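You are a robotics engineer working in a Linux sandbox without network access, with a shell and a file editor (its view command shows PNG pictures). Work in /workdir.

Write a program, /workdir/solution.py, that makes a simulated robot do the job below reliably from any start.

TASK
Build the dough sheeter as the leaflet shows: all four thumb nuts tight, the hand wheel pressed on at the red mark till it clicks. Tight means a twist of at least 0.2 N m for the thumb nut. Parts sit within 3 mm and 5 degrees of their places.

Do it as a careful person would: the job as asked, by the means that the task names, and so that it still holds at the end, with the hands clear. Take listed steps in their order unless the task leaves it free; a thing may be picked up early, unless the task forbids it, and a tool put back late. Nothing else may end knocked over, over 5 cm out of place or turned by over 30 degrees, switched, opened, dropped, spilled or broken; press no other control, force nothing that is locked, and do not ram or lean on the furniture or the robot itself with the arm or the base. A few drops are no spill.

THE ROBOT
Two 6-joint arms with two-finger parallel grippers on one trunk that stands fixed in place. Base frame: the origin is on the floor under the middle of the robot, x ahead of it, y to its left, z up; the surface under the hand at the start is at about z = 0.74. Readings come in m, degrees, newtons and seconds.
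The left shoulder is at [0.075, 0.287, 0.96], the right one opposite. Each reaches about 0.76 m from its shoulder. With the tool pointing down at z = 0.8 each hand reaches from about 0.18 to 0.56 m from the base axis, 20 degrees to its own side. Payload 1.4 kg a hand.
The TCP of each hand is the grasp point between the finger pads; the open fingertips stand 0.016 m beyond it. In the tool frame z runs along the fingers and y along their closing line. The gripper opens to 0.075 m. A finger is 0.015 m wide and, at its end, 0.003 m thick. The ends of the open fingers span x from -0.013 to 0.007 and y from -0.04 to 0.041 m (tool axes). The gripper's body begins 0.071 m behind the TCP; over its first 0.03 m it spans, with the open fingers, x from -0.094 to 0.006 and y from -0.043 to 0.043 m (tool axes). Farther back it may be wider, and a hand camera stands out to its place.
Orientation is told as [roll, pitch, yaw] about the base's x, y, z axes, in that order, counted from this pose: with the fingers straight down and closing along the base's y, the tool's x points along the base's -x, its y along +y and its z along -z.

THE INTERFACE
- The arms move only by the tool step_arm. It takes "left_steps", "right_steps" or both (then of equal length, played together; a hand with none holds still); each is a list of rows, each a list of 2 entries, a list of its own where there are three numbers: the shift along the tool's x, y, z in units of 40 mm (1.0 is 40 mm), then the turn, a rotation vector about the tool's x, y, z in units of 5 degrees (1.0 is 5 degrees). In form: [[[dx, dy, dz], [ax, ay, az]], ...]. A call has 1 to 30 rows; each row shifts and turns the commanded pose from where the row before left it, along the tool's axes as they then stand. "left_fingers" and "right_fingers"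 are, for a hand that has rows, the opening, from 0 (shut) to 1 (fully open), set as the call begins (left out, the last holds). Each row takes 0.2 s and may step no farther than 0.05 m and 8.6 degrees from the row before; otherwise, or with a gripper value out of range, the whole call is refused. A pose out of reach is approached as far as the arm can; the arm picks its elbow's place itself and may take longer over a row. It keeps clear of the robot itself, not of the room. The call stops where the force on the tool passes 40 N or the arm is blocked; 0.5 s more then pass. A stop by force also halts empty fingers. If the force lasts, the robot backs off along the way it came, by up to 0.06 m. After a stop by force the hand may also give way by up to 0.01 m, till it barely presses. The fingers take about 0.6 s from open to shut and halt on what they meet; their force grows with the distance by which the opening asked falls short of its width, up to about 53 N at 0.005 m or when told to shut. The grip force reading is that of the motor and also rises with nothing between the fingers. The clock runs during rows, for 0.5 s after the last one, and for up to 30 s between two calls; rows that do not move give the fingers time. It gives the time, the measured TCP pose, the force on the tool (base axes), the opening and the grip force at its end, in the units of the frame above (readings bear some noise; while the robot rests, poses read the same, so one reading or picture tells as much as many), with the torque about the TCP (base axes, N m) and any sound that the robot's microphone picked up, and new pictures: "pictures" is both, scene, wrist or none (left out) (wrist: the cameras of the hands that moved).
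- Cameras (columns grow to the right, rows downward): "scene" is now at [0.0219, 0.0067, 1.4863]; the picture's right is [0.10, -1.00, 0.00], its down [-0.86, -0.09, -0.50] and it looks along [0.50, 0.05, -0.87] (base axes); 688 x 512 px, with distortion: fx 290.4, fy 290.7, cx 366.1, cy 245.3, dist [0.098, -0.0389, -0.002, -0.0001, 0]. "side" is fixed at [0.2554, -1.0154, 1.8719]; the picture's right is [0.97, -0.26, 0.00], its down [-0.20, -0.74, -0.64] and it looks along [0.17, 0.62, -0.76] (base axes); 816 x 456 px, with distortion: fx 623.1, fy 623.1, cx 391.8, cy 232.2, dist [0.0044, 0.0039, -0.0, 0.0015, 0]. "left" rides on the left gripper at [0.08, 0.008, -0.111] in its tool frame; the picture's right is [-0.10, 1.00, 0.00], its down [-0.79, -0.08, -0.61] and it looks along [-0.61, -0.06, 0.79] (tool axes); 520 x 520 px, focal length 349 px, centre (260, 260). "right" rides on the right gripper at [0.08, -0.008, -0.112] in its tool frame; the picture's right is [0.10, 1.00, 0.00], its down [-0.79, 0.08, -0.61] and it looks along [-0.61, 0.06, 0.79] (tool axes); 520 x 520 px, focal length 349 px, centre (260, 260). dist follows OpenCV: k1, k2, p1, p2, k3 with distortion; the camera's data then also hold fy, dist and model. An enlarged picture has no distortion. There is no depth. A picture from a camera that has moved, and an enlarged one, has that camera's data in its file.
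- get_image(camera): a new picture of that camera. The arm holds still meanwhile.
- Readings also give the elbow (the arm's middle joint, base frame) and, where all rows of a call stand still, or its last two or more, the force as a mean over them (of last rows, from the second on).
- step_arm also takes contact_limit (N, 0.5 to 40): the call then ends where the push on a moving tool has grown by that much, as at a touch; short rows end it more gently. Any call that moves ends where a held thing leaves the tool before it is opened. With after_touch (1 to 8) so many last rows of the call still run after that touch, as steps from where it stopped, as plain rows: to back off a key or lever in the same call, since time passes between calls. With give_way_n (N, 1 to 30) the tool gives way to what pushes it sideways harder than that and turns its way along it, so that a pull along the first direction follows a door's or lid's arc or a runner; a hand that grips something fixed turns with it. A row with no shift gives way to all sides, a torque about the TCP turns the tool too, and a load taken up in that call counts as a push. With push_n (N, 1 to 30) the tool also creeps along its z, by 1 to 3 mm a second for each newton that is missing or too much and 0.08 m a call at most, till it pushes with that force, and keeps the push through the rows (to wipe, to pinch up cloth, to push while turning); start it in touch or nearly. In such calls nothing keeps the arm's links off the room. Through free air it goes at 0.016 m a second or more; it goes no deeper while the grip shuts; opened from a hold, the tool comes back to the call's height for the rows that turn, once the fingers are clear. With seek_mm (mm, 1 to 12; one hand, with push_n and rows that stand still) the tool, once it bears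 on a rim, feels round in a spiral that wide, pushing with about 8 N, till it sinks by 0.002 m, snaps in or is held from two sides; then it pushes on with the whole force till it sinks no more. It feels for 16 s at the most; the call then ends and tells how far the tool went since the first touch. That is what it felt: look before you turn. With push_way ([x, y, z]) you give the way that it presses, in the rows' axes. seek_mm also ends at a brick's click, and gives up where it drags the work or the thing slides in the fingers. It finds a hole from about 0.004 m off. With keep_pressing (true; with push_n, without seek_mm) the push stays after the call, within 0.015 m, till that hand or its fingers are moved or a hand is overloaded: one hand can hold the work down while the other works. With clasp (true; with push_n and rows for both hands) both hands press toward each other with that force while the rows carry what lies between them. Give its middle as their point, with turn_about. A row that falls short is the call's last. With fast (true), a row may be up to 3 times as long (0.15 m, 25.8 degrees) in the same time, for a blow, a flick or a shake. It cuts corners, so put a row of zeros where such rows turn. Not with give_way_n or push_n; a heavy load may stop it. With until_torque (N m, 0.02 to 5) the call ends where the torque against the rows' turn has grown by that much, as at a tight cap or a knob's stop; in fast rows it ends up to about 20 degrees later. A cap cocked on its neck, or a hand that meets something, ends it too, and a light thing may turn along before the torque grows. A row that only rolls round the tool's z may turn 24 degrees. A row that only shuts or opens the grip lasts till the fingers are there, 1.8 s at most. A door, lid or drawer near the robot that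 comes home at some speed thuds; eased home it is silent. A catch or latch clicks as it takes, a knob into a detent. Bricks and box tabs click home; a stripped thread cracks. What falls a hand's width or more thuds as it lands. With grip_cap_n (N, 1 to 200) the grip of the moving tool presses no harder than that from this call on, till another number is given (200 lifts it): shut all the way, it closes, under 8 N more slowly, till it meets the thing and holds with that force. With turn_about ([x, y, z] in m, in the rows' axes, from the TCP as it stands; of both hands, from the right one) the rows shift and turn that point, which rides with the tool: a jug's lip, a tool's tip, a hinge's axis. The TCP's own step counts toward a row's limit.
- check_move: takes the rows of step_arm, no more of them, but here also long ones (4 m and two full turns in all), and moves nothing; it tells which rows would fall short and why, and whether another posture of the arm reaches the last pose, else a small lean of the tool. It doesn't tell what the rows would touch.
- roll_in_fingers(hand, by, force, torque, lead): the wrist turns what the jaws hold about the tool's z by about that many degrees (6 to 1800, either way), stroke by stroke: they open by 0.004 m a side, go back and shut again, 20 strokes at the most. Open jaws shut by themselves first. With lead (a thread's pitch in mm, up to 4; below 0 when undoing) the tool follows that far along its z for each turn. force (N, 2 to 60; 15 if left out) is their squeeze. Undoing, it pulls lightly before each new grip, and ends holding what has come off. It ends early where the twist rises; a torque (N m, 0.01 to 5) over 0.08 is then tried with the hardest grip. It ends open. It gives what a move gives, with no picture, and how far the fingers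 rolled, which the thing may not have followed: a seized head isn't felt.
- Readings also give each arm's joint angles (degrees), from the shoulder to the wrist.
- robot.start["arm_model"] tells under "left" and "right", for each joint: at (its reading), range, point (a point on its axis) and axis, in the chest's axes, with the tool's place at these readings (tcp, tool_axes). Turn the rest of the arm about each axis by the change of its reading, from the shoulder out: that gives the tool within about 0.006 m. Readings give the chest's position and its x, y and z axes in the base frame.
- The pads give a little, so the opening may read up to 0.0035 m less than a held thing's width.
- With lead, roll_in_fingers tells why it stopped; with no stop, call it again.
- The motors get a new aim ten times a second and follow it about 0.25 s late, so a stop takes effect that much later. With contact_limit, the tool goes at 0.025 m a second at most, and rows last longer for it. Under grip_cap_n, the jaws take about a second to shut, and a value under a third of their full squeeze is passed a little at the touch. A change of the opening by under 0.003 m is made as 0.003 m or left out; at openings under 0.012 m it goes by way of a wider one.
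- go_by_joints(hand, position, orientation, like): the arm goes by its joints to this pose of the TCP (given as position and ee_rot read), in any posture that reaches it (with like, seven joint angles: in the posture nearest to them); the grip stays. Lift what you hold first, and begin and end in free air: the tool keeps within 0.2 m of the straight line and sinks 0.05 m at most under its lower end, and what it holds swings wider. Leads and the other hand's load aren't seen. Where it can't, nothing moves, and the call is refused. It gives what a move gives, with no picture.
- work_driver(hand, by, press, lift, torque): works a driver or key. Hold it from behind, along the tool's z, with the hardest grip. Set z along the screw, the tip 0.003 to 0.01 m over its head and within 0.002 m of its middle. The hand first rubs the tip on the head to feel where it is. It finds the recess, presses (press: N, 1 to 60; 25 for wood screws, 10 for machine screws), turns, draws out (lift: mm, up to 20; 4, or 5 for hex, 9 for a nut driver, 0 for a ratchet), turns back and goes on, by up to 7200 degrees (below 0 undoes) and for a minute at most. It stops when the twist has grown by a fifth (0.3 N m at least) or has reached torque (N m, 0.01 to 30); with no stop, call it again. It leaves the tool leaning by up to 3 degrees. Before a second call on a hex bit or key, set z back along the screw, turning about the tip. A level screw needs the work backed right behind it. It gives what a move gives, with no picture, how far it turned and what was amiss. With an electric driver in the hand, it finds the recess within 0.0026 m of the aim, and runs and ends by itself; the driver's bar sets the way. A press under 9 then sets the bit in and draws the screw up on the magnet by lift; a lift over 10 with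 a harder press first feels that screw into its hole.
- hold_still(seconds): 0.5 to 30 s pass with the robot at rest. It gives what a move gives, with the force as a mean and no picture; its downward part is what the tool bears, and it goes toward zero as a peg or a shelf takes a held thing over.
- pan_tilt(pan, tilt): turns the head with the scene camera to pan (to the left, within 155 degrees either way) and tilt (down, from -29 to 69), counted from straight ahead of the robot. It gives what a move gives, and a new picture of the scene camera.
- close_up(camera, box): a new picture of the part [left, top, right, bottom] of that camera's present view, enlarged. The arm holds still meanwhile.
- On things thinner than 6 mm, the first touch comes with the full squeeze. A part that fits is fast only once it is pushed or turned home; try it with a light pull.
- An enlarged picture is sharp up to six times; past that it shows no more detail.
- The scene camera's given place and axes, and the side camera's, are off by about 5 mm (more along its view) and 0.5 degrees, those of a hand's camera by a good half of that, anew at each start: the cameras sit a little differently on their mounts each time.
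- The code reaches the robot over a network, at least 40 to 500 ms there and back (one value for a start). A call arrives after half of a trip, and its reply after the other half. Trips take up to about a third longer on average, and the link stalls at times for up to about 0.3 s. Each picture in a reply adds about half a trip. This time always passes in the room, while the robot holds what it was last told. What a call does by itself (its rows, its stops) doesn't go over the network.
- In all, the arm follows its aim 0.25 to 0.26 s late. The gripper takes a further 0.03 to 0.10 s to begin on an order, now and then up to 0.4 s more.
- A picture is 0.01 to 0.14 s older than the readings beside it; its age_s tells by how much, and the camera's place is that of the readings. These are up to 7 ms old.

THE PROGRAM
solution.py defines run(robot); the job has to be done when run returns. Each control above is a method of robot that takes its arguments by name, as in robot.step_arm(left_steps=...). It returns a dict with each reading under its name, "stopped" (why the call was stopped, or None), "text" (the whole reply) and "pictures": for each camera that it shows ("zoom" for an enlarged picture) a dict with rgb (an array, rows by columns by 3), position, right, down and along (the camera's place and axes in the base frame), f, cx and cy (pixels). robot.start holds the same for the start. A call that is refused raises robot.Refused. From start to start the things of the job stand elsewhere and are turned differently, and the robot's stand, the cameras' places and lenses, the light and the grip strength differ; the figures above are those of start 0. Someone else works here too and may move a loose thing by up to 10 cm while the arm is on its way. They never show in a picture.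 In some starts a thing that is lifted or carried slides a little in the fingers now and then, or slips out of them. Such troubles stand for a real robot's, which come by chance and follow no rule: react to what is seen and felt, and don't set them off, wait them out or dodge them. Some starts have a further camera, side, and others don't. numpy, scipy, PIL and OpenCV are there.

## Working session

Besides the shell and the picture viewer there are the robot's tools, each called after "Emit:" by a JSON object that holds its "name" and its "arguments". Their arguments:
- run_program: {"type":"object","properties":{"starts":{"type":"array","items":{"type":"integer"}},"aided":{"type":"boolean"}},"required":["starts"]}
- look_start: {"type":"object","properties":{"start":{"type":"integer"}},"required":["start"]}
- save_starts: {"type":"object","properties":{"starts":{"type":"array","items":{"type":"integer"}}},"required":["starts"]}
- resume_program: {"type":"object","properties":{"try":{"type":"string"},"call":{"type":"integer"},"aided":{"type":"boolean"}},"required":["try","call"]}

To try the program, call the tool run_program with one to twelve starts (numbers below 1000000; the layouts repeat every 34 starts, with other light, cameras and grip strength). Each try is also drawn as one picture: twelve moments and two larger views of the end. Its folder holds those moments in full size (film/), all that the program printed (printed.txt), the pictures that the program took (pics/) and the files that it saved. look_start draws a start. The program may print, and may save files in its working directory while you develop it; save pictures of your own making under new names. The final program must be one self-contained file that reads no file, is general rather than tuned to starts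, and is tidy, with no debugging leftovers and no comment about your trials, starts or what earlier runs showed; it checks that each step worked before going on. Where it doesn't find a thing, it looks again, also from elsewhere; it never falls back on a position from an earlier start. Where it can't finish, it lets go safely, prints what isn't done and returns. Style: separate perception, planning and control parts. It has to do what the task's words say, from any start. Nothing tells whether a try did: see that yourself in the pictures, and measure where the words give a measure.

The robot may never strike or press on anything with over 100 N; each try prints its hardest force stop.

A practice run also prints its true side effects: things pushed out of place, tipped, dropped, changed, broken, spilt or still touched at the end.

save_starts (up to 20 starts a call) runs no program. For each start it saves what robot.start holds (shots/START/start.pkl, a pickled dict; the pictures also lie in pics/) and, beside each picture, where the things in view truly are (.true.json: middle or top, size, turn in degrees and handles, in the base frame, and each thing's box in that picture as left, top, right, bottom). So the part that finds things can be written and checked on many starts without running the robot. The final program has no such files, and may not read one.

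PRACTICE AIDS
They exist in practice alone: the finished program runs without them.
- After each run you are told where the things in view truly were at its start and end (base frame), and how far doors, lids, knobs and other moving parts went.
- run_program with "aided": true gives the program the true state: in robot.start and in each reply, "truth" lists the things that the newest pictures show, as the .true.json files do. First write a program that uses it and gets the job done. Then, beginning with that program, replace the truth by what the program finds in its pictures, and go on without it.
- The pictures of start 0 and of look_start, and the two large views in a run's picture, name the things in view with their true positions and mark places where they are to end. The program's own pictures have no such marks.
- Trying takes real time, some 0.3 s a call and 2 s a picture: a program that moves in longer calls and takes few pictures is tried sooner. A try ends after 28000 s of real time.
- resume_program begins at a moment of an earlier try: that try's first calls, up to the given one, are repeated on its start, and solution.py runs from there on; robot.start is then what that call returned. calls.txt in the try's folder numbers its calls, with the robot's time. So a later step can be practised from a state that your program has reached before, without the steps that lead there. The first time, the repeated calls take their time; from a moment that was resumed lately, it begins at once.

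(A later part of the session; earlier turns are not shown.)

```bash
cd /workdir; cat src/g_plan.py
```

```text
# ======================================================================================
# Planning: free space, grasps, and the way of a part to its seat
# ======================================================================================

class Terrain:
    """Height maps of what stands on the table, one for each of several margins."""

    CELL = 2 * MM
    CORNER, CELLS = np.array([-0.1, -0.9]), np.array([560, 930])
    MARGINS = np.array([0, 2, 4, 6, 10, 16]) * MM
    MARGIN_COSTS = np.array([4, 1.6, 0.7, 0.3, 0.1, 0])

    def __init__(self, parts):
        top = np.zeros(self.CELLS.prod(), np.float32)
        for part in parts:
            points = carry(part.pose, part.shape.skin)
            np.maximum.at(top, self.cells(points), points[:, 2].astype(np.float32))
        top, maps = top.reshape(self.CELLS), []
        for k in range(int(round(self.MARGINS[-1] / self.CELL)) + 1):
            if np.isclose(self.MARGINS, k * self.CELL).any():
                maps.append(top.ravel() + np.float32(k * self.CELL))
            top = cv2.dilate(top, cv2.getStructuringElement(cv2.MORPH_CROSS if k % 2 else cv2.MORPH_RECT, (3, 3)))
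        self.maps = np.array(maps)

    def cells(self, points):
        cell = np.clip(((points[..., :2] - self.CORNER) / self.CELL).astype(np.int32), 0, self.CELLS - 1)
        return cell[..., 0] * self.CELLS[1] + cell[..., 1]

    def lifts(self, points):
        """How far each set of points has to rise to keep each of the margins."""
        cells, heights = self.cells(points), points[..., 2].astype(np.float32)
        return np.stack([(top[cells] - heights).max(-1) for top in self.maps], -1)

    def hand_lifts(self, model, q, opening, load=None):
        """The same for an arm at sets of joint angles; only its fingers and its load may come near the table."""
        chain, hand = model.chain(q), hand_points(model.hand, int(round(opening / MM)))
        local = hand if load is None else np.vstack([hand, load])
        points = local @ chain.tool[:, :3, :3].transpose(0, 2, 1) + chain.tool[:, None, :3, 3]
        elbow, knuckle, centre = (chain.pivots[:, k] for k in (2, 3, 4))
        links = np.stack([centre, knuckle, (2 * knuckle + elbow) / 3, (knuckle + 2 * elbow) / 3], 1)
        links = (links[:, :, None] + 0.045 * BALL).reshape(len(q), -1, 3)
        lowest = np.minimum(points[:, :len(hand)][:, hand[:, 2] < -0.04, 2].min(1), links[..., 2].min(1))
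        return np.maximum(self.lifts(np.concatenate([points, links], 1)), TABLE_Z + 2 * MM + self.MARGINS - lowest[:, None])


def sparse_skin(shape):
    """A few hundred points spread over a shape."""
    return shape.skin[np.unique(np.rint(shape.skin / (7 * MM)), axis=0, return_index=True)[1]]


def joint_path(waypoints, step):
    pieces = [np.linspace(a, b, max(1, int(np.ceil(np.abs(b - a).max() / step))), endpoint=False)
              for a, b in zip(waypoints, waypoints[1:])]
    return np.vstack(pieces + [waypoints[-1]])


def plan_route(model, terrain, start, end, opening, load=None):
    """Joint waypoints from start to end; the arm swings up about its shoulder as far as it takes to stay clear."""
    def raised(q, angle):
        return np.clip(q + angle * DEG * np.array([0, -1, 0, 1, 0, 0]), JOINT_LOW + 3 * DEG, JOINT_HIGH - 3 * DEG) if angle else q

    def margins(q):
        level = (terrain.hand_lifts(model, q, opening, load) <= 0).sum(1)
        return np.r_[-MM, Terrain.MARGINS][level]

    ends = np.array([start, end])
    at_ends, places = margins(ends), model.chain(ends).tool[:, :3, 3]
    best = np.inf, None
    for a, b in sorted(itertools.product((0, 3, 6, 10, 15, 22, 32), repeat=2), key=lambda pair: sum(pair) + max(pair)):
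        waypoints = [start, raised(start, a), raised(end, b), end]
        q = joint_path(waypoints, 1.5 * DEG)
        tool = model.chain(q).tool
        away = np.linalg.norm(tool[:, None, :3, 3] - places, axis=2)
        wanted = np.minimum((at_ends + np.maximum(away - 0.015, 0) * 0.15).min(1), 10 * MM)
        short = (wanted - 1.9 * MM - margins(q)).max()
        if load is not None:
            heights = (load @ tool[:, 2, :3].T + tool[:, 2, 3]).min(0) - TABLE_Z
            short = max(short, (np.minimum(min(heights[0], heights[-1]) - MM, 12 * MM) - heights).max())
        if short <= 0:
            return waypoints
        best = min(best, (short, waypoints), key=lambda result: result[0])
    return best[1]


# A grasp: the tool's pose in the part's frame, the width between the pads, a cost, and whether it is firm enough to mount by.
Grasp = collections.namedtuple('Grasp', 'pose width cost firm')
FINGER_GAP, RELEASE_GAP = 14 * MM, 7 * MM
TILTS, STEEP_TILTS = (-20, -10, 0, 10, 18, 25, 31, 36, 41), (-45, -30, -10, 10, 25, 36, 41, 45)
PAD = np.array([(x, 0, z) for z in range(-20, 17) for x in range(int(np.interp(z, (-20, 1, 16), (-34, -17, -4))), 9)]) * MM


def pinch(x, y, low, high, yaw, tilt):
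    """The tool's pose with its lowest point at height low, and the middle of the pads' part below high over x, y (mm)."""
    rot = tool_turned(yaw * DEG, tilt * DEG)
    pad = PAD @ rot.T
    lowest = pad[:, 2].min()
    middle = pad[pad[:, 2] - lowest <= (high - low) * MM].mean(0)
    return frame((x * MM - middle[0], y * MM - middle[1], low * MM - lowest), rot)


@functools.lru_cache(None)
def grasps_of(kind):
    found = []

    def add(places, low, high, width, yaws=(0, 180), tilts=TILTS, firm=True, lean=0):
        for (x, y, cost), yaw, tilt in itertools.product(places, yaws, tilts):
            pose = frame(rot=rot_x(lean * DEG)) @ pinch(x, y, low, high, yaw, tilt)
            hand = hand_points('left', round(min(width + FINGER_GAP / MM, FULL_OPENING / MM)))
            if SHAPES[kind].distance(carry(pose, hand[hand[:, 2] < 0])).min() > 3 * MM:
                found.append(Grasp(pose, width * MM, cost + 0.4 * (tilt / 30) ** 2 + 0.6 * (lean / 30) ** 2, firm))

    if kind == 'block':
        add([(-16, 0, 0), (16, 0, 0), (-27, 0, 0.8), (27, 0, 0.8)], 20, 36, 24)
        add([(-24, 0, 1.5), (24, 0, 1.5)], 25, 36, 32.2, (-90, 90), STEEP_TILTS, firm=False)
    elif kind in ('spacer', 'clamp'):
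        add([(0, 0, 0), (-13, 0, 0.6), (13, 0, 0.6)], *((1.3, 8) if kind == 'spacer' else (3.5, 16)), 24)
    elif kind == 'board':
        add([(0, 0, 0), (-12, 0, 0.4), (12, 0, 0.4)], 1.3, 8, 58)
        for end in (-81, 81):
            add([(end, 0, 1), (end, -14, 1.5), (end, 14, 1.5)], 9.3, 18, 7.8, (-90, 90), STEEP_TILTS, firm=False)
    elif kind == 'guard':
        add([(0, 0, 0), (-15, 0, 0.6), (15, 0, 0.6)], 8, 27, 15.8)
    elif kind in ('plain', 'drive'):
        for lean in (-20, -10, 0, 10, 20):
            add([(0, 0, 0), (-12, 0, 0.6), (12, 0, 0.6)], -9, 5, 40, tilts=(-15, 0, 12, 22, 30), lean=lean)
    elif kind == 'nut':
        add([(0, 0, 0)], 3.5, 14, 26.2, (0,))
    elif kind == 'wheel':
        add([(0, 0, 0)], 12.5, 25, 27, range(0, 360, 15), (-30, -20, -10, 0, 10, 20, 30, 38))
    return found


def spins(axis, angles):
    return [frame(rot=turns_about(axis, a * DEG)) for a in angles]


# A seat: the poses on the base that a part may end in, the way (base axes) to where it waits before it goes in,
# how far above the seat it may be let go, to slide down the studs, and by which angles it may lean then.
Seat = collections.namedtuple('Seat', 'name kind poses entry drop leans')
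THREAD_LENGTH, THREAD_PITCH = 8 * MM, 1.25 * MM


def seat(name, kind, at, yaw, alike, entry, drop=0, leans=(0,)):
    pose = frame(np.array(at) * MM, rot_z(yaw * DEG))
    return Seat(name, kind, np.array([pose @ other for other in alike]), np.array(entry) * MM, drop * MM, np.array(leans))


def leaflet_steps():
    """The seats in the leaflet's order; the red mark lies on the base's -y side."""
    either = spins(2, (0, 180))
    rolled = spins(0, range(-40, 41, 10))

    def on_studs(name, kind, height, drop):
        return [seat(f'{name} {where}', kind, (0, side * STUD_Y, height), 0, either, (0, 0, STUD_TOP + 9 - height), drop)
                for side, where in ((1, 'away from the red mark'), (-1, 'at the red mark'))]

    upright = [frame(rot=rot_x(90 * DEG)) @ spin for spin in spins(2, range(-90, 270, 15))]
    return [*on_studs('lower bearing block', 'block', 12, 40),
            seat('plain roller', 'plain', (0, 0, 40), -90, [a @ b for a in either for b in rolled], (0, 0, 106)),
            *[seat(f'{where} dough board', 'board', (side * POST_X, 0, POST_TOP), 90, either, (0, 0, 24), 2, (0, -3, 3, -6, 6))
              for side, where in ((1, 'far'), (-1, 'near'))],
            *on_studs('gap spacer', 'spacer', 48, 32), *on_studs('upper bearing block', 'block', 56, 8),
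            seat('drive roller', 'drive', (0, 0, 84), -90, rolled, (0, 0, 62)),
            *on_studs('clamp bar', 'clamp', 92, 14),
            seat('roller guard', 'guard', (0, 0, 108), 90, either, (0, 0, 30)),
            *[seat(f'thumb nut {k + 1}', 'nut', (a * STUD_X, b * STUD_Y, 120), 0, spins(2, range(0, 360, 15)), (0, 0, 18), 2)
              for k, (a, b) in enumerate(((1, 1), (-1, -1), (1, -1), (-1, 1)))],
            seat('hand wheel', 'wheel', (0, -130, 84), 0, upright, (0, -32, 0))]


# One leg of a part's way: a hand takes it by a grasp and brings it to goal, its seat or else a spot on the table.
Leg = collections.namedtuple('Leg', 'cost hand grasp lying goal drop final')
LIFT = 35 * MM
ROOM = 0.12


class Planner:
    """Chooses hands and grasps for bringing one part to its seat, straight or by way of a free spot on the table."""

    def __init__(self, world, models, part):
        self.world, self.models, self.part = world, models, part
        self.terrain = Terrain(world.standing(but=part))
        self.grasps = grasps_of(part.kind)
        self.poses = np.array([grasp.pose for grasp in self.grasps])
        self.widths = np.array([grasp.width for grasp in self.grasps])
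        self.costs = np.array([grasp.cost for grasp in self.grasps])

    def reach_costs(self, hand, poses, *shifts, least=ROOM):
        room = np.minimum.reduce([self.models[hand].joints_for(poses + frame(shift) - np.eye(4))[1] for shift in ((0, 0, 0),) + shifts])
        return np.where(room > least, 2 * np.maximum(1 - room, 0) ** 3, np.inf)

    def crowd_costs(self, hand, poses, openings, drop=0.0):
        """What it costs to have the hand so near to other things, and how far above the poses it had best stop."""
        costs, drops = np.full(len(poses), np.inf), np.zeros(len(poses))
        q = self.models[hand].joints_for(poses)[0]
        openings = np.minimum(openings, FULL_OPENING)
        for opening in np.unique(openings):
            for rows in np.array_split(np.flatnonzero(openings == opening), len(poses) // 200 + 1):
                if len(rows):
                    lifts = np.maximum(self.terrain.hand_lifts(self.models[hand], q[rows], opening), 0)
                    each = np.where(lifts <= drop, Terrain.MARGIN_COSTS + lifts / 0.02, np.inf)
                    costs[rows], drops[rows] = each.min(1), lifts[np.arange(len(rows)), each.argmin(1)]
        return costs, drops

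    def picks(self, hand, lying):
        """For each grasp, the cost of taking the part where it lies so, and the part's pose that this goes by."""
        alike = lying @ np.array(spins(2, range(0, 360, 15) if self.part.kind == 'nut' else [0]))
        poses = alike[:, None] @ self.poses
        costs = self.reach_costs(hand, poses, LIFT * UP)
        k, g = np.nonzero(np.isfinite(costs))
        costs[k, g] += self.crowd_costs(hand, poses[k, g], self.widths[g] + FINGER_GAP)[0]
        return costs.min(0) + self.costs + self.grudges(hand), alike[costs.argmin(0)]

    def grudges(self, hand):
        """Extra costs for grasps like those that have failed on this part."""
        costs = np.zeros(len(self.poses))
        for failed in self.part.failures:
            if failed.hand == hand:
                costs += 0.5 + 2.5 * (np.abs(self.poses - failed.grasp.pose)[:, :3, :3].max((1, 2)) < 0.15)
        return costs

    def mounts(self, hand, seat):
        """For each grasp, the cost of mounting the part by it, the pose that it gets, and the height to let it go at."""
        goals = (self.world.base.pose @ seat.poses[:, None] @ np.array(spins(0, seat.leans))).reshape(-1, 4, 4)
        poses = goals[:, None] @ self.poses
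        costs, drops = self.reach_costs(hand, poses, self.world.base.pose[:3, :3] @ seat.entry), np.zeros(poses.shape[:2])
        costs += np.tile(0.3 * np.abs(seat.leans), len(seat.poses))[:, None]
        costs[:, [not grasp.firm for grasp in self.grasps]] = np.inf
        k, g = np.nonzero(np.isfinite(costs))
        crowd, drops[k, g] = self.crowd_costs(hand, poses[k, g], self.widths[g] + RELEASE_GAP, seat.drop)
        costs[k, g] += crowd
        best = costs.argmin(0)
        return costs.min(0), goals[best], drops[best, np.arange(len(best))]

    def free_spots(self):
        """Poses on the table at which the part would lie well clear of other things and of the table's edge."""
        places = [(x, y) for x in np.arange(0.2, 0.66, 0.02) for y in np.arange(-0.5, 0.72, 0.02)
                  if cv2.pointPolygonTest(self.world.outline, (x, y), True) > 0.025 + np.abs(self.part.shape.high[:2]).min()]
        spots = np.array([flat(x, y, yaw) for x, y in places for yaw in np.arange(0, 360, 22.5) * DEG])
        skin = sparse_skin(self.part.shape)
        skin = skin[skin[:, 2] < skin[:, 2].min() + 4 * MM]
        points = skin @ spots[:, :3, :3].transpose(0, 2, 1) + spots[:, None, :3, 3]
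        clear = (self.terrain.maps[-2][self.terrain.cells(points)] < TABLE_Z).all(1)
        edge = np.array([cv2.pointPolygonTest(self.world.outline, tuple(map(float, spot[:2, 3] + way * spot[:2, 0])), True)
                         for spot in spots[clear] for way in (self.part.shape.low[0], self.part.shape.high[0])])
        return spots[clear][edge.reshape(-1, 2).min(1) > 0.015]

    def spot_costs(self, spots, usable, count=10):
        """Rough costs of each spot with the best few grasps of each hand, as (hand, grasp number, costs over the spots)."""
        return [(hand, g, self.reach_costs(hand, spots @ self.poses[g], LIFT * UP) + costs[g])
                for hand, costs in usable.items() for g in np.argsort(costs)[:count] if np.isfinite(costs[g])]

    def refine(self, spots, options):
        """The best of the options at each spot, now with regard to the things around it."""
        costs = np.array([option[2] for option in options])
        for row, (hand, g, _) in zip(costs, options):
            rows = np.flatnonzero(np.isfinite(row))
            row[rows] += self.crowd_costs(hand, spots[rows] @ self.poses[g], np.full(len(rows), self.widths[g] + FINGER_GAP))[0]
        return costs.min(0), costs.argmin(0)

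    def by_way_of_table(self, picks, mounts):
        spots = self.free_spots()
        first = self.spot_costs(spots, {hand: pick[0] for hand, pick in picks.items()})
        second = self.spot_costs(spots, {hand: mount[0] + self.costs for hand, mount in mounts.items()})
        if not first or not second:
            return None
        rough = np.min([o[2] for o in first], 0) + np.min([o[2] for o in second], 0)
        way = 1.5 * np.linalg.norm(spots[:, :2, 3] - self.part.at[:2], axis=1)
        tight = np.array([(top[self.terrain.cells(spots[:, :3, 3])] > TABLE_Z) for top in self.terrain.maps]).mean(0)
        order = np.argsort(rough + way + tight)[:np.isfinite(rough).sum()]
        rows = np.r_[order[:40], thinned(order[40:], 80)].astype(int)
        if not len(rows):
            return None
        (there, choice), (onward, _) = (self.refine(spots[rows], [(h, g, c[rows]) for h, g, c in side]) for side in (first, second))
        best = np.argmin(there + onward + way[rows])
        hand, g, _ = first[choice[best]]
        return Leg(there[best] + onward[best] + way[rows][best] + 2, hand, self.grasps[g], picks[hand][1][g], spots[rows[best]], 0, False)

    def next_leg(self, seat):
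        """The first leg of the best way to the seat, or None where no hand can take the part."""
        picks = {hand: self.picks(hand, self.part.pose) for hand in SIDE}
        mounts = {hand: self.mounts(hand, seat) for hand in SIDE}
        legs = []
        for hand in SIDE:
            (take, lying), (put, goals, drops) = picks[hand], mounts[hand]
            g = np.argmin(take + put)
            legs.append(Leg(take[g] + put[g], hand, self.grasps[g], lying[g], goals[g], drops[g], True))
        least = min((mount[0] + self.costs).min() for mount in mounts.values()) + min(pick[0].min() for pick in picks.values())
        if min(leg.cost for leg in legs) > least + 2.5 and self.part.kind not in ('plain', 'drive'):
            legs.append(self.by_way_of_table(picks, mounts))
        return min((leg for leg in legs if leg and np.isfinite(leg.cost)), key=lambda leg: leg.cost, default=None)


# A stroke for screwing: the hand, the tool's pose on the nut at its start, and the angle by which it then turns clockwise.
Stroke = collections.namedtuple('Stroke', 'cost hand start angle')
NUT_OPENING, NUT_PINCH = 36 * MM, 24.4 * MM


def plan_stroke(planner, top, preferred):
    """The longest easy stroke with which a hand can turn the planner's nut down its stud, from the point top."""
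    step, strokes = 10, []
    yaws = np.array(spins(2, range(0, -360, -step)))
    for hand, grasp in itertools.product(SIDE, planner.grasps):
        poses = frame(top - THREAD_LENGTH * UP) @ yaws @ grasp.pose
        costs = planner.reach_costs(hand, poses, (THREAD_LENGTH + 0.015) * UP)
        rows = np.flatnonzero(np.isfinite(costs))
        costs[rows] += planner.crowd_costs(hand, poses[rows], np.full(len(rows), NUT_OPENING))[0]
        costs = np.tile(costs, 2)
        for first, count in itertools.product(rows, range(4, 21, 2)):
            cost = costs[first:first + count + 1].max() + grasp.cost + 150 / (count * step) + 0.3 * (hand != preferred)
            strokes.append(Stroke(cost, hand, yaws[first] @ grasp.pose, count * step * DEG))
    return min((stroke for stroke in strokes if np.isfinite(stroke.cost)), key=lambda stroke: stroke.cost, default=None)


# A pull: the shut fingers are set down behind an edge of a part or on its top, with the tool at start, pressed down
# with a force and drawn along way; the part is then expected at goal.
Pull = collections.namedtuple('Pull', 'cost hand start press way goal')
PULL_STEP, PULL_STEPS = 10 * MM, 10
HOOK_PRESS, TOP_PRESS = 3, 8


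def catches_on(planner, hand):
    """The ways in which the shut fingers can catch the planner's part: cost, tool pose, press, direction, point caught."""
    part, own = planner.part, Terrain([planner.part])
    skin = carry(part.pose, sparse_skin(part.shape))
    low, high = skin[:, :2].min(0) - 0.025, skin[:, :2].max(0) + 0.025
    tips = np.array([(x, y, TABLE_Z) for x in np.arange(low[0], high[0], 4 * MM) for y in np.arange(low[1], high[1], 4 * MM)])
    tips = thinned(tips[own.maps[-1][own.cells(tips)] > TABLE_Z], 1000)
    tops = own.maps[0][own.cells(tips[:, None] + 6 * MM * BALL)]
    fingers = hand_points(hand, 0)[hand_points(hand, 0)[:, 2] > -0.03]
    outward = np.arctan2(*(part.at - arm_root(hand))[1::-1])
    for out, roll in itertools.product((15, 35, 44, 50, 54), (-95, 95)):
        rot = rot_z(outward) @ rot_y(-out * DEG) @ rot_z(roll * DEG) @ TOOL_DOWN
        points = fingers @ rot.T
        tip = points[points[:, 2] < points[:, 2].min() + 1.5 * MM].mean(0)
        points = tips[:, None] + points - tip
        rest = np.maximum(own.lifts(points)[:, 1] - Terrain.MARGINS[1], 0)
        points[..., 2] += rest[:, None]
        poses = frames(tips - tip + rest[:, None] * UP, rot)
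        costs = 0.3 * planner.reach_costs(hand, poses, least=0)
        on_top = (np.abs(tops - TABLE_Z - rest[:, None]).max(1) < MM) & (out <= 50)
        for turn in range(-180, 180, 30) if out < 20 else range(-45, 46, 15):
            way, across = rot_z(outward + np.pi + turn * DEG)[:, :2].T
            moved = [points + 0.01 * way + side * across for side in (0, -5 * MM, 5 * MM)]
            bites = [own.maps[0][own.cells(p)] - p[..., 2] for p in moved]
            hooked = np.min([bite.max(1) for bite in bites], 0) > 3.5 * MM
            for k in np.flatnonzero(np.isfinite(costs) & hooked):
                yield costs[k] + 0.2 * abs(np.sin(turn * DEG)), poses[k], HOOK_PRESS, way, moved[0][k][bites[0][k] > MM].mean(0)
            for k in np.flatnonzero(np.isfinite(costs) & on_top & ~hooked & (turn == 0)):
                yield costs[k] + 1.5, poses[k], TOP_PRESS, way, tips[k]


def trailing(part, ways, catches):
    """The poses that a part takes step by step when it is drawn along the table by each of these points."""
    skin = carry(part.pose, sparse_skin(part.shape))
    centre = skin.mean(0)
    spread = np.linalg.norm((skin - centre)[:, :2], axis=1).mean() ** 2
    places, yaws, poses = np.tile(centre, (len(ways), 1)), np.zeros(len(ways)), []
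    for _ in range(PULL_STEPS):
        levers = np.cross(UP, np.einsum('nij,nj->ni', turns_about(2, yaws), catches - centre))
        offside = (levers * ways).sum(1)
        turns = PULL_STEP * (offside - np.clip(offside, -3 * MM, 3 * MM)) / (spread + (levers ** 2).sum(1))
        places, yaws = places + PULL_STEP * ways - turns[:, None] * levers, yaws + turns
        poses.append(frames(places, turns_about(2, yaws)) @ shifted(part.pose, -centre))
    return np.stack(poses, 1)


def plan_pull(planner):
    """The pull that best brings the planner's part to where a hand can take it."""
    part, terrain, pulls = planner.part, planner.terrain, []
    skin = thinned(sparse_skin(part.shape), 120)

    def crowding(poses):
        points = skin @ np.swapaxes(poses[..., :3, :3], -1, -2) + poses[..., None, :3, 3]
        return (terrain.lifts(points) > 0).mean(-1)

    for hand in SIDE:
        catches = thinned(np.array(list(catches_on(planner, hand)), object), 400)
        if not len(catches):
            continue
        ease, starts, presses, ways, points = (np.array(list(column)) for column in catches.T)
        goals = trailing(part, ways, points)
        turned = np.abs(np.arctan2(*np.moveaxis((goals @ inverse(part.pose))[..., 1::-1, 0], -1, 0)))
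        crowd = crowding(goals)
        blocked = np.logical_or.accumulate((crowd > max(crowding(part.pose), 0.5)) | (turned > 50 * DEG), 1)
        k, n = np.nonzero(~blocked & (np.arange(PULL_STEPS) > 0))
        room = np.max([model.joints_for(goals[k, n, None] @ thinned(planner.poses, 40))[1].max(1) for model in planner.models.values()], 0)
        costs = ease[k] - np.minimum(room, 1.2) + 1.5 * crowd[k, n] + 0.06 * n + 0.5 * turned[k, n]
        order = np.argsort(costs)
        for best in np.r_[order[:25], thinned(order[25:len(order) // 2], 45)].astype(int):
            way = ways[k[best]] * PULL_STEP * (n[best] + 1)
            path = np.array([shifted(starts[k[best]], share * way + 3 * MM * UP) for share in np.linspace(0, 1, 5)])
            cost = planner.reach_costs(hand, path[-1:], least=0)[0]
            if np.isfinite(cost):
                cost = costs[best] + 0.5 * planner.crowd_costs(hand, path, np.zeros(len(path)))[0].max()
            if np.isfinite(cost):
                cost += 0.4 * min(7, *(planner.picks(other, goals[k[best], n[best]])[0].min() for other in SIDE))
            pulls.append(Pull(cost, hand, starts[k[best]], int(presses[k[best]]), way, goals[k[best], n[best]]))
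    return min((pull for pull in pulls if np.isfinite(pull.cost)), key=lambda pull: pull.cost, default=None)
```

```bash
cd /workdir; cat src/i_job.py src/j_steps.py
```

```text
# ======================================================================================
# Control: the moves that all steps have in common
# ======================================================================================

HEAD_VIEWS = ((8, 56), (-12, 50), (28, 60))
GRIP_SHARE = 0.4
LONG_PARTS = ('plain', 'drive', 'board', 'guard')
SURVEY_SPOTS = list(itertools.product((0.35, 0.62), (0.58, 0.28, -0.04, -0.36)))


def parking_joints(hand):
    return np.array([87 * SIDE[hand], -7, 106, 80, 0, 0]) * DEG


class Workshop:
    """The arms and what is known of the table, with the moves that all steps have in common."""

    def __init__(self, robot):
        self.link = Link(robot)
        self.arms = {hand: Arm(self.link, hand) for hand in SIDE}
        self.models = {hand: arm.model for hand, arm in self.arms.items()}
        self.head, self.world = HeadEye(), World(None)

    def planner(self, part):
        return Planner(self.world, self.models, part)

    def travel(self, arm, joints, opening=None):
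        load = carry(arm.grip, sparse_skin(arm.part.shape)) if arm.part else None
        widest = max(arm.opening, opening or 0)
        route = plan_route(arm.model, Terrain(self.world.standing()), arm.joints, joints, widest, load)
        stopped = arm.swing(route, 0.6 if arm.part else 0.9, opening=opening)
        if stopped:
            raise Setback(stopped)

    def park(self, arm):
        joints = parking_joints(arm.hand)
        if np.abs(arm.joints - joints).max() > 10 * DEG:
            self.travel(arm, joints)

    def clear_view(self):
        """Takes the arms from where they start to the sides, high over a table that has not been seen yet."""
        for arm in self.arms.values():
            raised = np.minimum(arm.joints + np.array([0, -12, 0, 12, 0, 0]) * DEG, JOINT_HIGH - 3 * DEG)
            arm.swing([arm.joints, raised, parking_joints(arm.hand)])

    def head_view(self, point, half):
        picture = self.link.call('close_up', camera='scene', box=self.head.box(point, half))['pictures']['zoom']
        return self.head.view(picture, [(hand, arm.model.chain(arm.joints), arm.opening) for hand, arm in self.arms.items()])

    def survey(self, pan, tilt):
        """Looks over the whole table with the head and brings the world up to date."""
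        for arm in self.arms.values():
            self.park(arm)
        self.head.whole = View(self.link.call('pan_tilt', pan=pan, tilt=tilt)['pictures']['scene'])
        views = [self.head_view((x, y, TABLE_Z), 0.3) for x, y in SURVEY_SPOTS]
        self.head.correct(take_stock(self.world, views))

    def picture(self, arm):
        reply = self.link.call('get_image', camera=arm.hand)
        return dict(self.link.reading, pictures=reply['pictures'])

    def look(self, arm, focus=None, reading=None, slip=SMALL_SLIP, twice=False):
        """Takes a picture with a hand's camera, and if asked with the head's too, and learns from it.

        The view that it gives tells how well each part was borne out.
        """
        view = arm.eye.view(reading or self.picture(arm))
        arm.eye.hide_hand(view)
        standing = self.world.standing()

        def held():
            return [(arm.part.shape, view.pose @ inverse(arm.eye.mount) @ arm.grip)] if arm.part else []

        def weigh(views):
            near = [part.body for part in standing if part.state == 'mounted' or part.kind == 'base']
            view.shares[arm.part], grip = arm.eye.weigh_grip(views, arm.part, arm.grip, near, slip)
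            if view.shares[arm.part] > GRIP_SHARE:
                arm.grip = grip

        if arm.part:
            weigh([view])
        view.located = arm.eye.locate(view, standing, held(), focus)
        if focus and view.shares.get(focus, 0) < 0.7:
            look_around(view, focus, [part.body for part in self.world.standing(but=focus) if part.kind != 'cradle'])
        if arm.part and twice:
            second = self.head_view(held()[0][1][:3, 3], 0.21)
            if place_camera(second, standing, held(), HeadEye.DOUBT):
                weigh([view, second])
            view.second = second
        return view

    def calibrate(self, arm):
        """Looks at the table from several postures, to learn the errors of the arm and of its camera's mount."""
        side, readings = SIDE[arm.hand], []
        for x, y, z, yaw, tilt in ((0.40, 0.30, 0.96, -10, 8), (0.44, 0.16, 0.96, -70, 15), (0.46, 0.36, 0.94, 55, 20)):
            pose = frame((x, side * y + 0.08 * (side < 0), z), tool_turned(side * yaw * DEG, tilt * DEG))
            self.travel(arm, arm.model.joints_for(pose)[0], FULL_OPENING)
            readings.append(self.picture(arm))
        arm.eye.calibrate(readings)
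        for reading in readings:
            arm.model.travel(np.ones(6))
            self.look(arm, reading=reading)
        arm.calibrated = True

    def use(self, hand):
        """The arm of that side, ready for work, with the other one out of its way."""
        for other in self.arms.values():
            if other.hand != hand:
                self.park(other)
        if not self.arms[hand].calibrated:
            self.calibrate(self.arms[hand])
        return self.arms[hand]

    def hover(self, arm, pose, heights, opening=None):
        """Brings the tool over a pose, at the first of the heights that the arm reaches with some room."""
        q, room = arm.model.joints_for(np.array([shifted(pose, height * UP) for height in heights]))
        self.travel(arm, q[np.argmax(np.minimum(room, 0.3))], opening)

    def lift(self, arm, heights=(0.05, 0.035, 0.025, 0.015), pace=0.3):
        poses = np.array([shifted(arm.pose, height * UP) for height in heights])
        target = poses[np.argmax(np.minimum(arm.model.joints_for(poses)[1], 0.1))]
        for _ in range(4):
            stopped = arm.glide(target, pace)
            if stopped:
                raise Setback(stopped)
            if arm.pose[2, 3] > target[2, 3] - 8 * MM:
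                return

    def come_upon(self, arm, part, place, opening):
        """Brings the tool down to a place in the part's frame, by sight; gives False where the part is not as planned."""
        planned = part.pose
        self.hover(arm, part.pose @ place, (0.07, 0.05, LIFT), opening)
        for height in (0.016, 0):
            if self.look(arm, part).shares.get(part, 0) < FOUND_SHARE:
                part.state = 'lost'
                raise Setback('the part is not where it was')
            shift, turn = gap_between(planned, part.pose)
            if shift > 6 * MM or turn > 6 * DEG:
                return False
            arm.glide(shifted(part.pose @ place, height * UP), 0.3 if height else 0.2)
        arm.settle(part.pose @ place, 0.7 * MM, 2)
        return True

    def take(self, arm, part, leg):
        """Grips the part as planned and lifts it; gives False where it has to be planned anew."""
        grasp = inverse(part.pose) @ leg.lying @ leg.grasp.pose
        if not self.come_upon(arm, part, grasp, min(leg.grasp.width + FINGER_GAP, FULL_OPENING)):
            return False
        if gap_between(arm.pose, part.pose @ grasp)[0] > 4 * MM:
            raise Setback('the hand does not get to the part')
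        arm.set_opening(0)
        if not -4.5 * MM < arm.opening - leg.grasp.width < 2 * MM:
            raise Setback('the grip closed on something else')
        lying = part.pose @ grasp @ inverse(leg.grasp.pose)
        arm.part, arm.leg, arm.grip, part.state = part, leg._replace(lying=lying), inverse(arm.pose) @ lying, 'held'
        arm.grip[1, 3] = inverse(leg.grasp.pose)[1, 3]
        self.lift(arm)
        arm.model.loosen(1.5)
        if self.look(arm, slip=FRESH_SLIP).shares[part] < GRIP_SHARE:
            raise Setback('the part does not sit right in the hand')
        return True

    def let_go(self, arm, pose, state, gap=RELEASE_GAP):
        part, arm.part = arm.part, None
        part.pose, part.state = pose, state
        arm.set_opening(arm.opening + gap + 1.5 * MM)
        arm.model.loosen(1.5)

    def align(self, arm, pose, within=0.6 * MM, tries=4):
        """Brings the held part to a pose, by sight."""
        for k in range(tries):
            view = self.look(arm, slip=FRESH_SLIP if k == 0 else SMALL_SLIP, twice=arm.part.kind in LONG_PARTS)
            if view.shares[arm.part] < GRIP_SHARE:
                raise Setback('the part does not sit right in the hand')
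            shift, turn = gap_between(arm.pose @ arm.grip, pose)
            if shift < 1.3 * within and turn < within / 0.06:
                return
            arm.settle(pose @ inverse(arm.grip), within)

    def put_down(self, arm, spot):
        self.hover(arm, spot @ inverse(arm.grip), (LIFT, 0.025))
        self.look(arm, slip=FRESH_SLIP)
        arm.glide(shifted(spot, 6 * MM * UP) @ inverse(arm.grip))
        self.look(arm)
        arm.glide(spot @ inverse(arm.grip), 0.1)
        miss = twist_between(spot, arm.pose @ arm.grip)
        self.let_go(arm, nudged(spot, miss * (1, 1, 0, 0, 0, 1)), 'loose', FINGER_GAP)
        self.lift(arm)

    def drag(self, part, pull):
        """Draws a part over the table with the shut fingers."""
        arm, planned = self.use(pull.hand), part.pose
        if not self.come_upon(arm, part, inverse(part.pose) @ shifted(pull.start, 2 * MM * UP), 0):
            return
        count = int(round(np.linalg.norm(pull.way) / (4 * MM))) + 1
        arm.nudge(0 * UP, 8, pull.press)
        arm.nudge(4 * MM * unit(pull.way), count, pull.press)
        part.pose = part.pose @ inverse(planned) @ pull.goal
        self.lift(arm)
        arm.model.loosen(3)
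        if self.look(arm, part).shares.get(part, 0) < FOUND_SHARE:
            part.state = 'lost'
            raise Setback('the part did not follow the fingers')


# ======================================================================================
# The job
# ======================================================================================

SEATED_TORQUE, LEAST_TORQUE, TIGHT_TORQUE, TIGHTENING_STEP = 0.13, 0.25, 0.4, 5 * DEG
SHAFT_END = 19 * MM


class Job(Workshop):
    """The steps of the leaflet, and what is done when one of them goes wrong."""

    def lower_onto(self, arm, seat, leg):
        """Lowers the held part onto its studs or pins, or into its notches."""
        part, goal = arm.part, leg.goal
        meets = {'board': PIN_TOP - POST_TOP, 'plain': 28, 'drive': 28}.get(part.kind, STUD_TOP - seat.poses[0][2, 3] / MM) * MM
        offset = np.zeros(3)

        def at_height(height):
            return shifted(goal, offset + height * UP)

        def height():
            return (arm.pose @ arm.grip)[2, 3] - goal[2, 3] - offset[2]

        self.travel(arm, arm.model.joints_for(shifted(goal, seat.entry) @ inverse(arm.grip))[0])
        if seat.entry[2] > meets + 0.02:
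            self.look(arm)
            arm.glide(at_height(meets + 8 * MM) @ inverse(arm.grip))
        for k in range(5):
            self.align(arm, at_height(meets + 4 * MM))
            for stop in [h for h in (meets - 11 * MM, meets - 45 * MM) if h > leg.drop + 4 * MM] + [leg.drop]:
                stopped = arm.glide(at_height(stop) @ inverse(arm.grip), 0.15, contact_limit=15)
                view = self.look(arm)
                if stopped or height() > stop + 3 * MM:
                    break
            else:
                break
            ray = (arm.pose @ arm.grip)[:3, 3] - view.pose[:3, 3]
            offset += ray / ray[2] * (height() - meets + 0.5 * MM)
            print('stuck', seat.name, offset / MM)
            arm.glide(at_height(meets + 4 * MM) @ inverse(arm.grip))
        else:
            raise Setback('the part does not go in')
        self.let_go(arm, min(self.world.base.pose @ seat.poses, key=lambda pose: gap_between(pose, goal)[1]), 'mounted')
        self.lift(arm)
        self.look(arm)

    def tighten(self, arm, nut, angle):
        """With the hardest grip, turns a nut on by small steps, by that angle at most; gives the twist that it took."""
        arm.set_opening(0)
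        torques = [0.0]
        while len(torques) * TIGHTENING_STEP < angle and np.mean(torques[-2:]) < TIGHT_TORQUE:
            if len(torques) > 3 and max(torques) < SEATED_TORQUE:
                break
            arm.turn_about(nut.at, -TIGHTENING_STEP)
            torques.append(arm.reads('torque')[2])
        arm.set_opening(NUT_OPENING)
        return np.convolve(torques, (0.5, 0.5)).max()

    def screw_down(self, nut, seat, hand):
        """Runs a nut that sits on its stud down with a light grip, stroke by stroke, and tightens it."""
        top = (self.world.base.pose @ seat.poses[0])[:3, 3]
        stroke = plan_stroke(self.planner(nut), top, hand)
        if stroke is None:
            raise Setback('no hand can turn the nut')
        arm = self.use(stroke.hand)

        def arc(first, last, sink=0.0):
            angles = span(first, last, 20 * DEG)
            return np.array([frame(nut.at - sink * k / (len(angles) - 1) * UP, rot_z(-a)) @ stroke.start for k, a in enumerate(angles)])

        for pose in arc(stroke.angle, 0)[[0, -1]]:
            self.hover(arm, pose, (0.025, 0.015), NUT_OPENING)
            self.look(arm)
        arm.glide(arc(0, 0)[0], 0.2)
        self.look(arm)
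        arm.settle(arc(0, 0)[0], 0.7 * MM, 2)
        descent, run, twists = THREAD_PITCH * stroke.angle / (2 * np.pi), top[2] - nut.at[2], []
        while run < 1.6 * THREAD_LENGTH:
            sink = np.clip(THREAD_LENGTH - run, 0, descent)
            stopped = arm.twirl(arc(0, stroke.angle, sink), NUT_PINCH)
            if stopped or arm.reads('grasp_force') < 5:
                raise Setback(stopped or 'the fingers miss the nut')
            nut.pose, run = shifted(nut.pose, -sink * UP), run + descent
            seated = arm.reads('torque')[2] > SEATED_TORQUE or run > 1.1 * THREAD_LENGTH
            arm.twirl(arc(stroke.angle, 0), NUT_OPENING)
            if seated and run > 0.7 * THREAD_LENGTH:
                arm.settle(arc(0, 0)[0], 0.7 * MM, 2)
                twists.append(self.tighten(arm, nut, min(stroke.angle, 50 * DEG)))
                if twists[-1] > 0.85 * TIGHT_TORQUE or sum(twist > LEAST_TORQUE for twist in twists) > 1:
                    nut.pose = frame(top - THREAD_LENGTH * UP, nut.pose[:3, :3])
                    self.lift(arm)
                    return self.look(arm)
                arm.settle(arc(0, 0)[0], 0.7 * MM, 3)
        raise Setback('the nut does not get tight')

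    def press_on(self, arm, seat, leg):
        """Slides the held wheel onto the shaft and presses till it clicks."""
        way = -unit(self.world.base.pose[:3, :3] @ seat.entry)

        def short_by(distance):
            return shifted(leg.goal, -distance * way)

        self.travel(arm, arm.model.joints_for(short_by(np.linalg.norm(seat.entry)) @ inverse(arm.grip))[0])
        for _ in range(4):
            self.align(arm, short_by(SHAFT_END + 6 * MM))
            stopped = arm.glide(short_by(7 * MM) @ inverse(arm.grip), 0.15, contact_limit=12)
            self.look(arm)
            if not stopped and (leg.goal - arm.pose @ arm.grip)[:3, 3] @ way < 11 * MM:
                break
            arm.glide(short_by(SHAFT_END + 6 * MM) @ inverse(arm.grip))
        else:
            raise Setback('the wheel does not go onto the shaft')
        self.link.heard = ''
        for _ in range(3):
            arm.glide(leg.goal @ inverse(arm.grip), 0.1)
            pushes = 0
            while pushes < 20 and not self.link.heard:
                pushes += 1
                if arm.nudge(2 * MM * way, rests=1):
                    pushes = 0
                    break
            if pushes:
                arm.nudge(-2 * MM * way, pushes)
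            if self.link.heard:
                break
        else:
            raise Setback('the wheel does not click')
        self.look(arm)
        arm.settle(leg.goal @ inverse(arm.grip), 0.7 * MM, 2)
        self.let_go(arm, leg.goal, 'mounted', FINGER_GAP)
        arm.glide(shifted(arm.pose, -0.035 * way))
        self.look(arm)

    def advance(self, seat):
        """Brings a part one leg nearer to its seat; gives the part and the hand once it is in."""
        parts = self.world.of_kind(seat.kind, 'loose')
        if not parts:
            raise Setback('the part is not to be seen')
        legs = [(leg, part) for part in parts for leg in [self.planner(part).next_leg(seat)] if leg]
        if not legs:
            pulls = [(pull, part) for part in parts for pull in [plan_pull(self.planner(part))] if pull]
            if not pulls:
                raise Setback('no hand gets at the part')
            pull, part = min(pulls, key=lambda pair: pair[0].cost)
            return self.drag(part, pull)
        leg, part = min(legs, key=lambda pair: pair[0].cost)
        arm = self.use(leg.hand)
        try:
            if not self.take(arm, part, leg):
                return None
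            if not leg.final:
                return self.put_down(arm, leg.goal)
            (self.press_on if seat.kind == 'wheel' else self.lower_onto)(arm, seat, arm.leg)
        except Setback:
            if part.state != 'lost':
                part.failures.append(leg)
            raise
        return part, leg.hand

    def withdraw(self):
        """Puts back what a hand still holds and takes the hands clear."""
        for arm in self.arms.values():
            if np.abs(arm.joints - parking_joints(arm.hand)).max() < 10 * DEG:
                continue
            if arm.part:
                self.lift(arm)
                self.put_down(arm, arm.leg.lying)
            else:
                if arm.opening > 3 * MM and arm.reads('grasp_force') > 10:
                    arm.set_opening(arm.opening + FINGER_GAP)
                self.lift(arm)
            self.park(arm)

    def complete(self, seat):
        """Does one step of the leaflet, with fresh looks and new tries where it goes wrong."""
        done, setbacks = None, 0
        for _ in range(16):
            try:
                done = done or self.advance(seat)
                if done and seat.kind == 'nut':
                    self.screw_down(done[0], seat, done[1])
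                if done:
                    return True
            except Setback as setback:
                print(f'{seat.name}: {setback}')
                setbacks += 1
                if setbacks > 5:
                    break
                self.withdraw()
                self.survey(*HEAD_VIEWS[setbacks // 2 % len(HEAD_VIEWS)])
        return False

    def prepare(self):
        self.clear_view()
        for view in HEAD_VIEWS:
            self.survey(*view)
            if not self.world.missing():
                break
```

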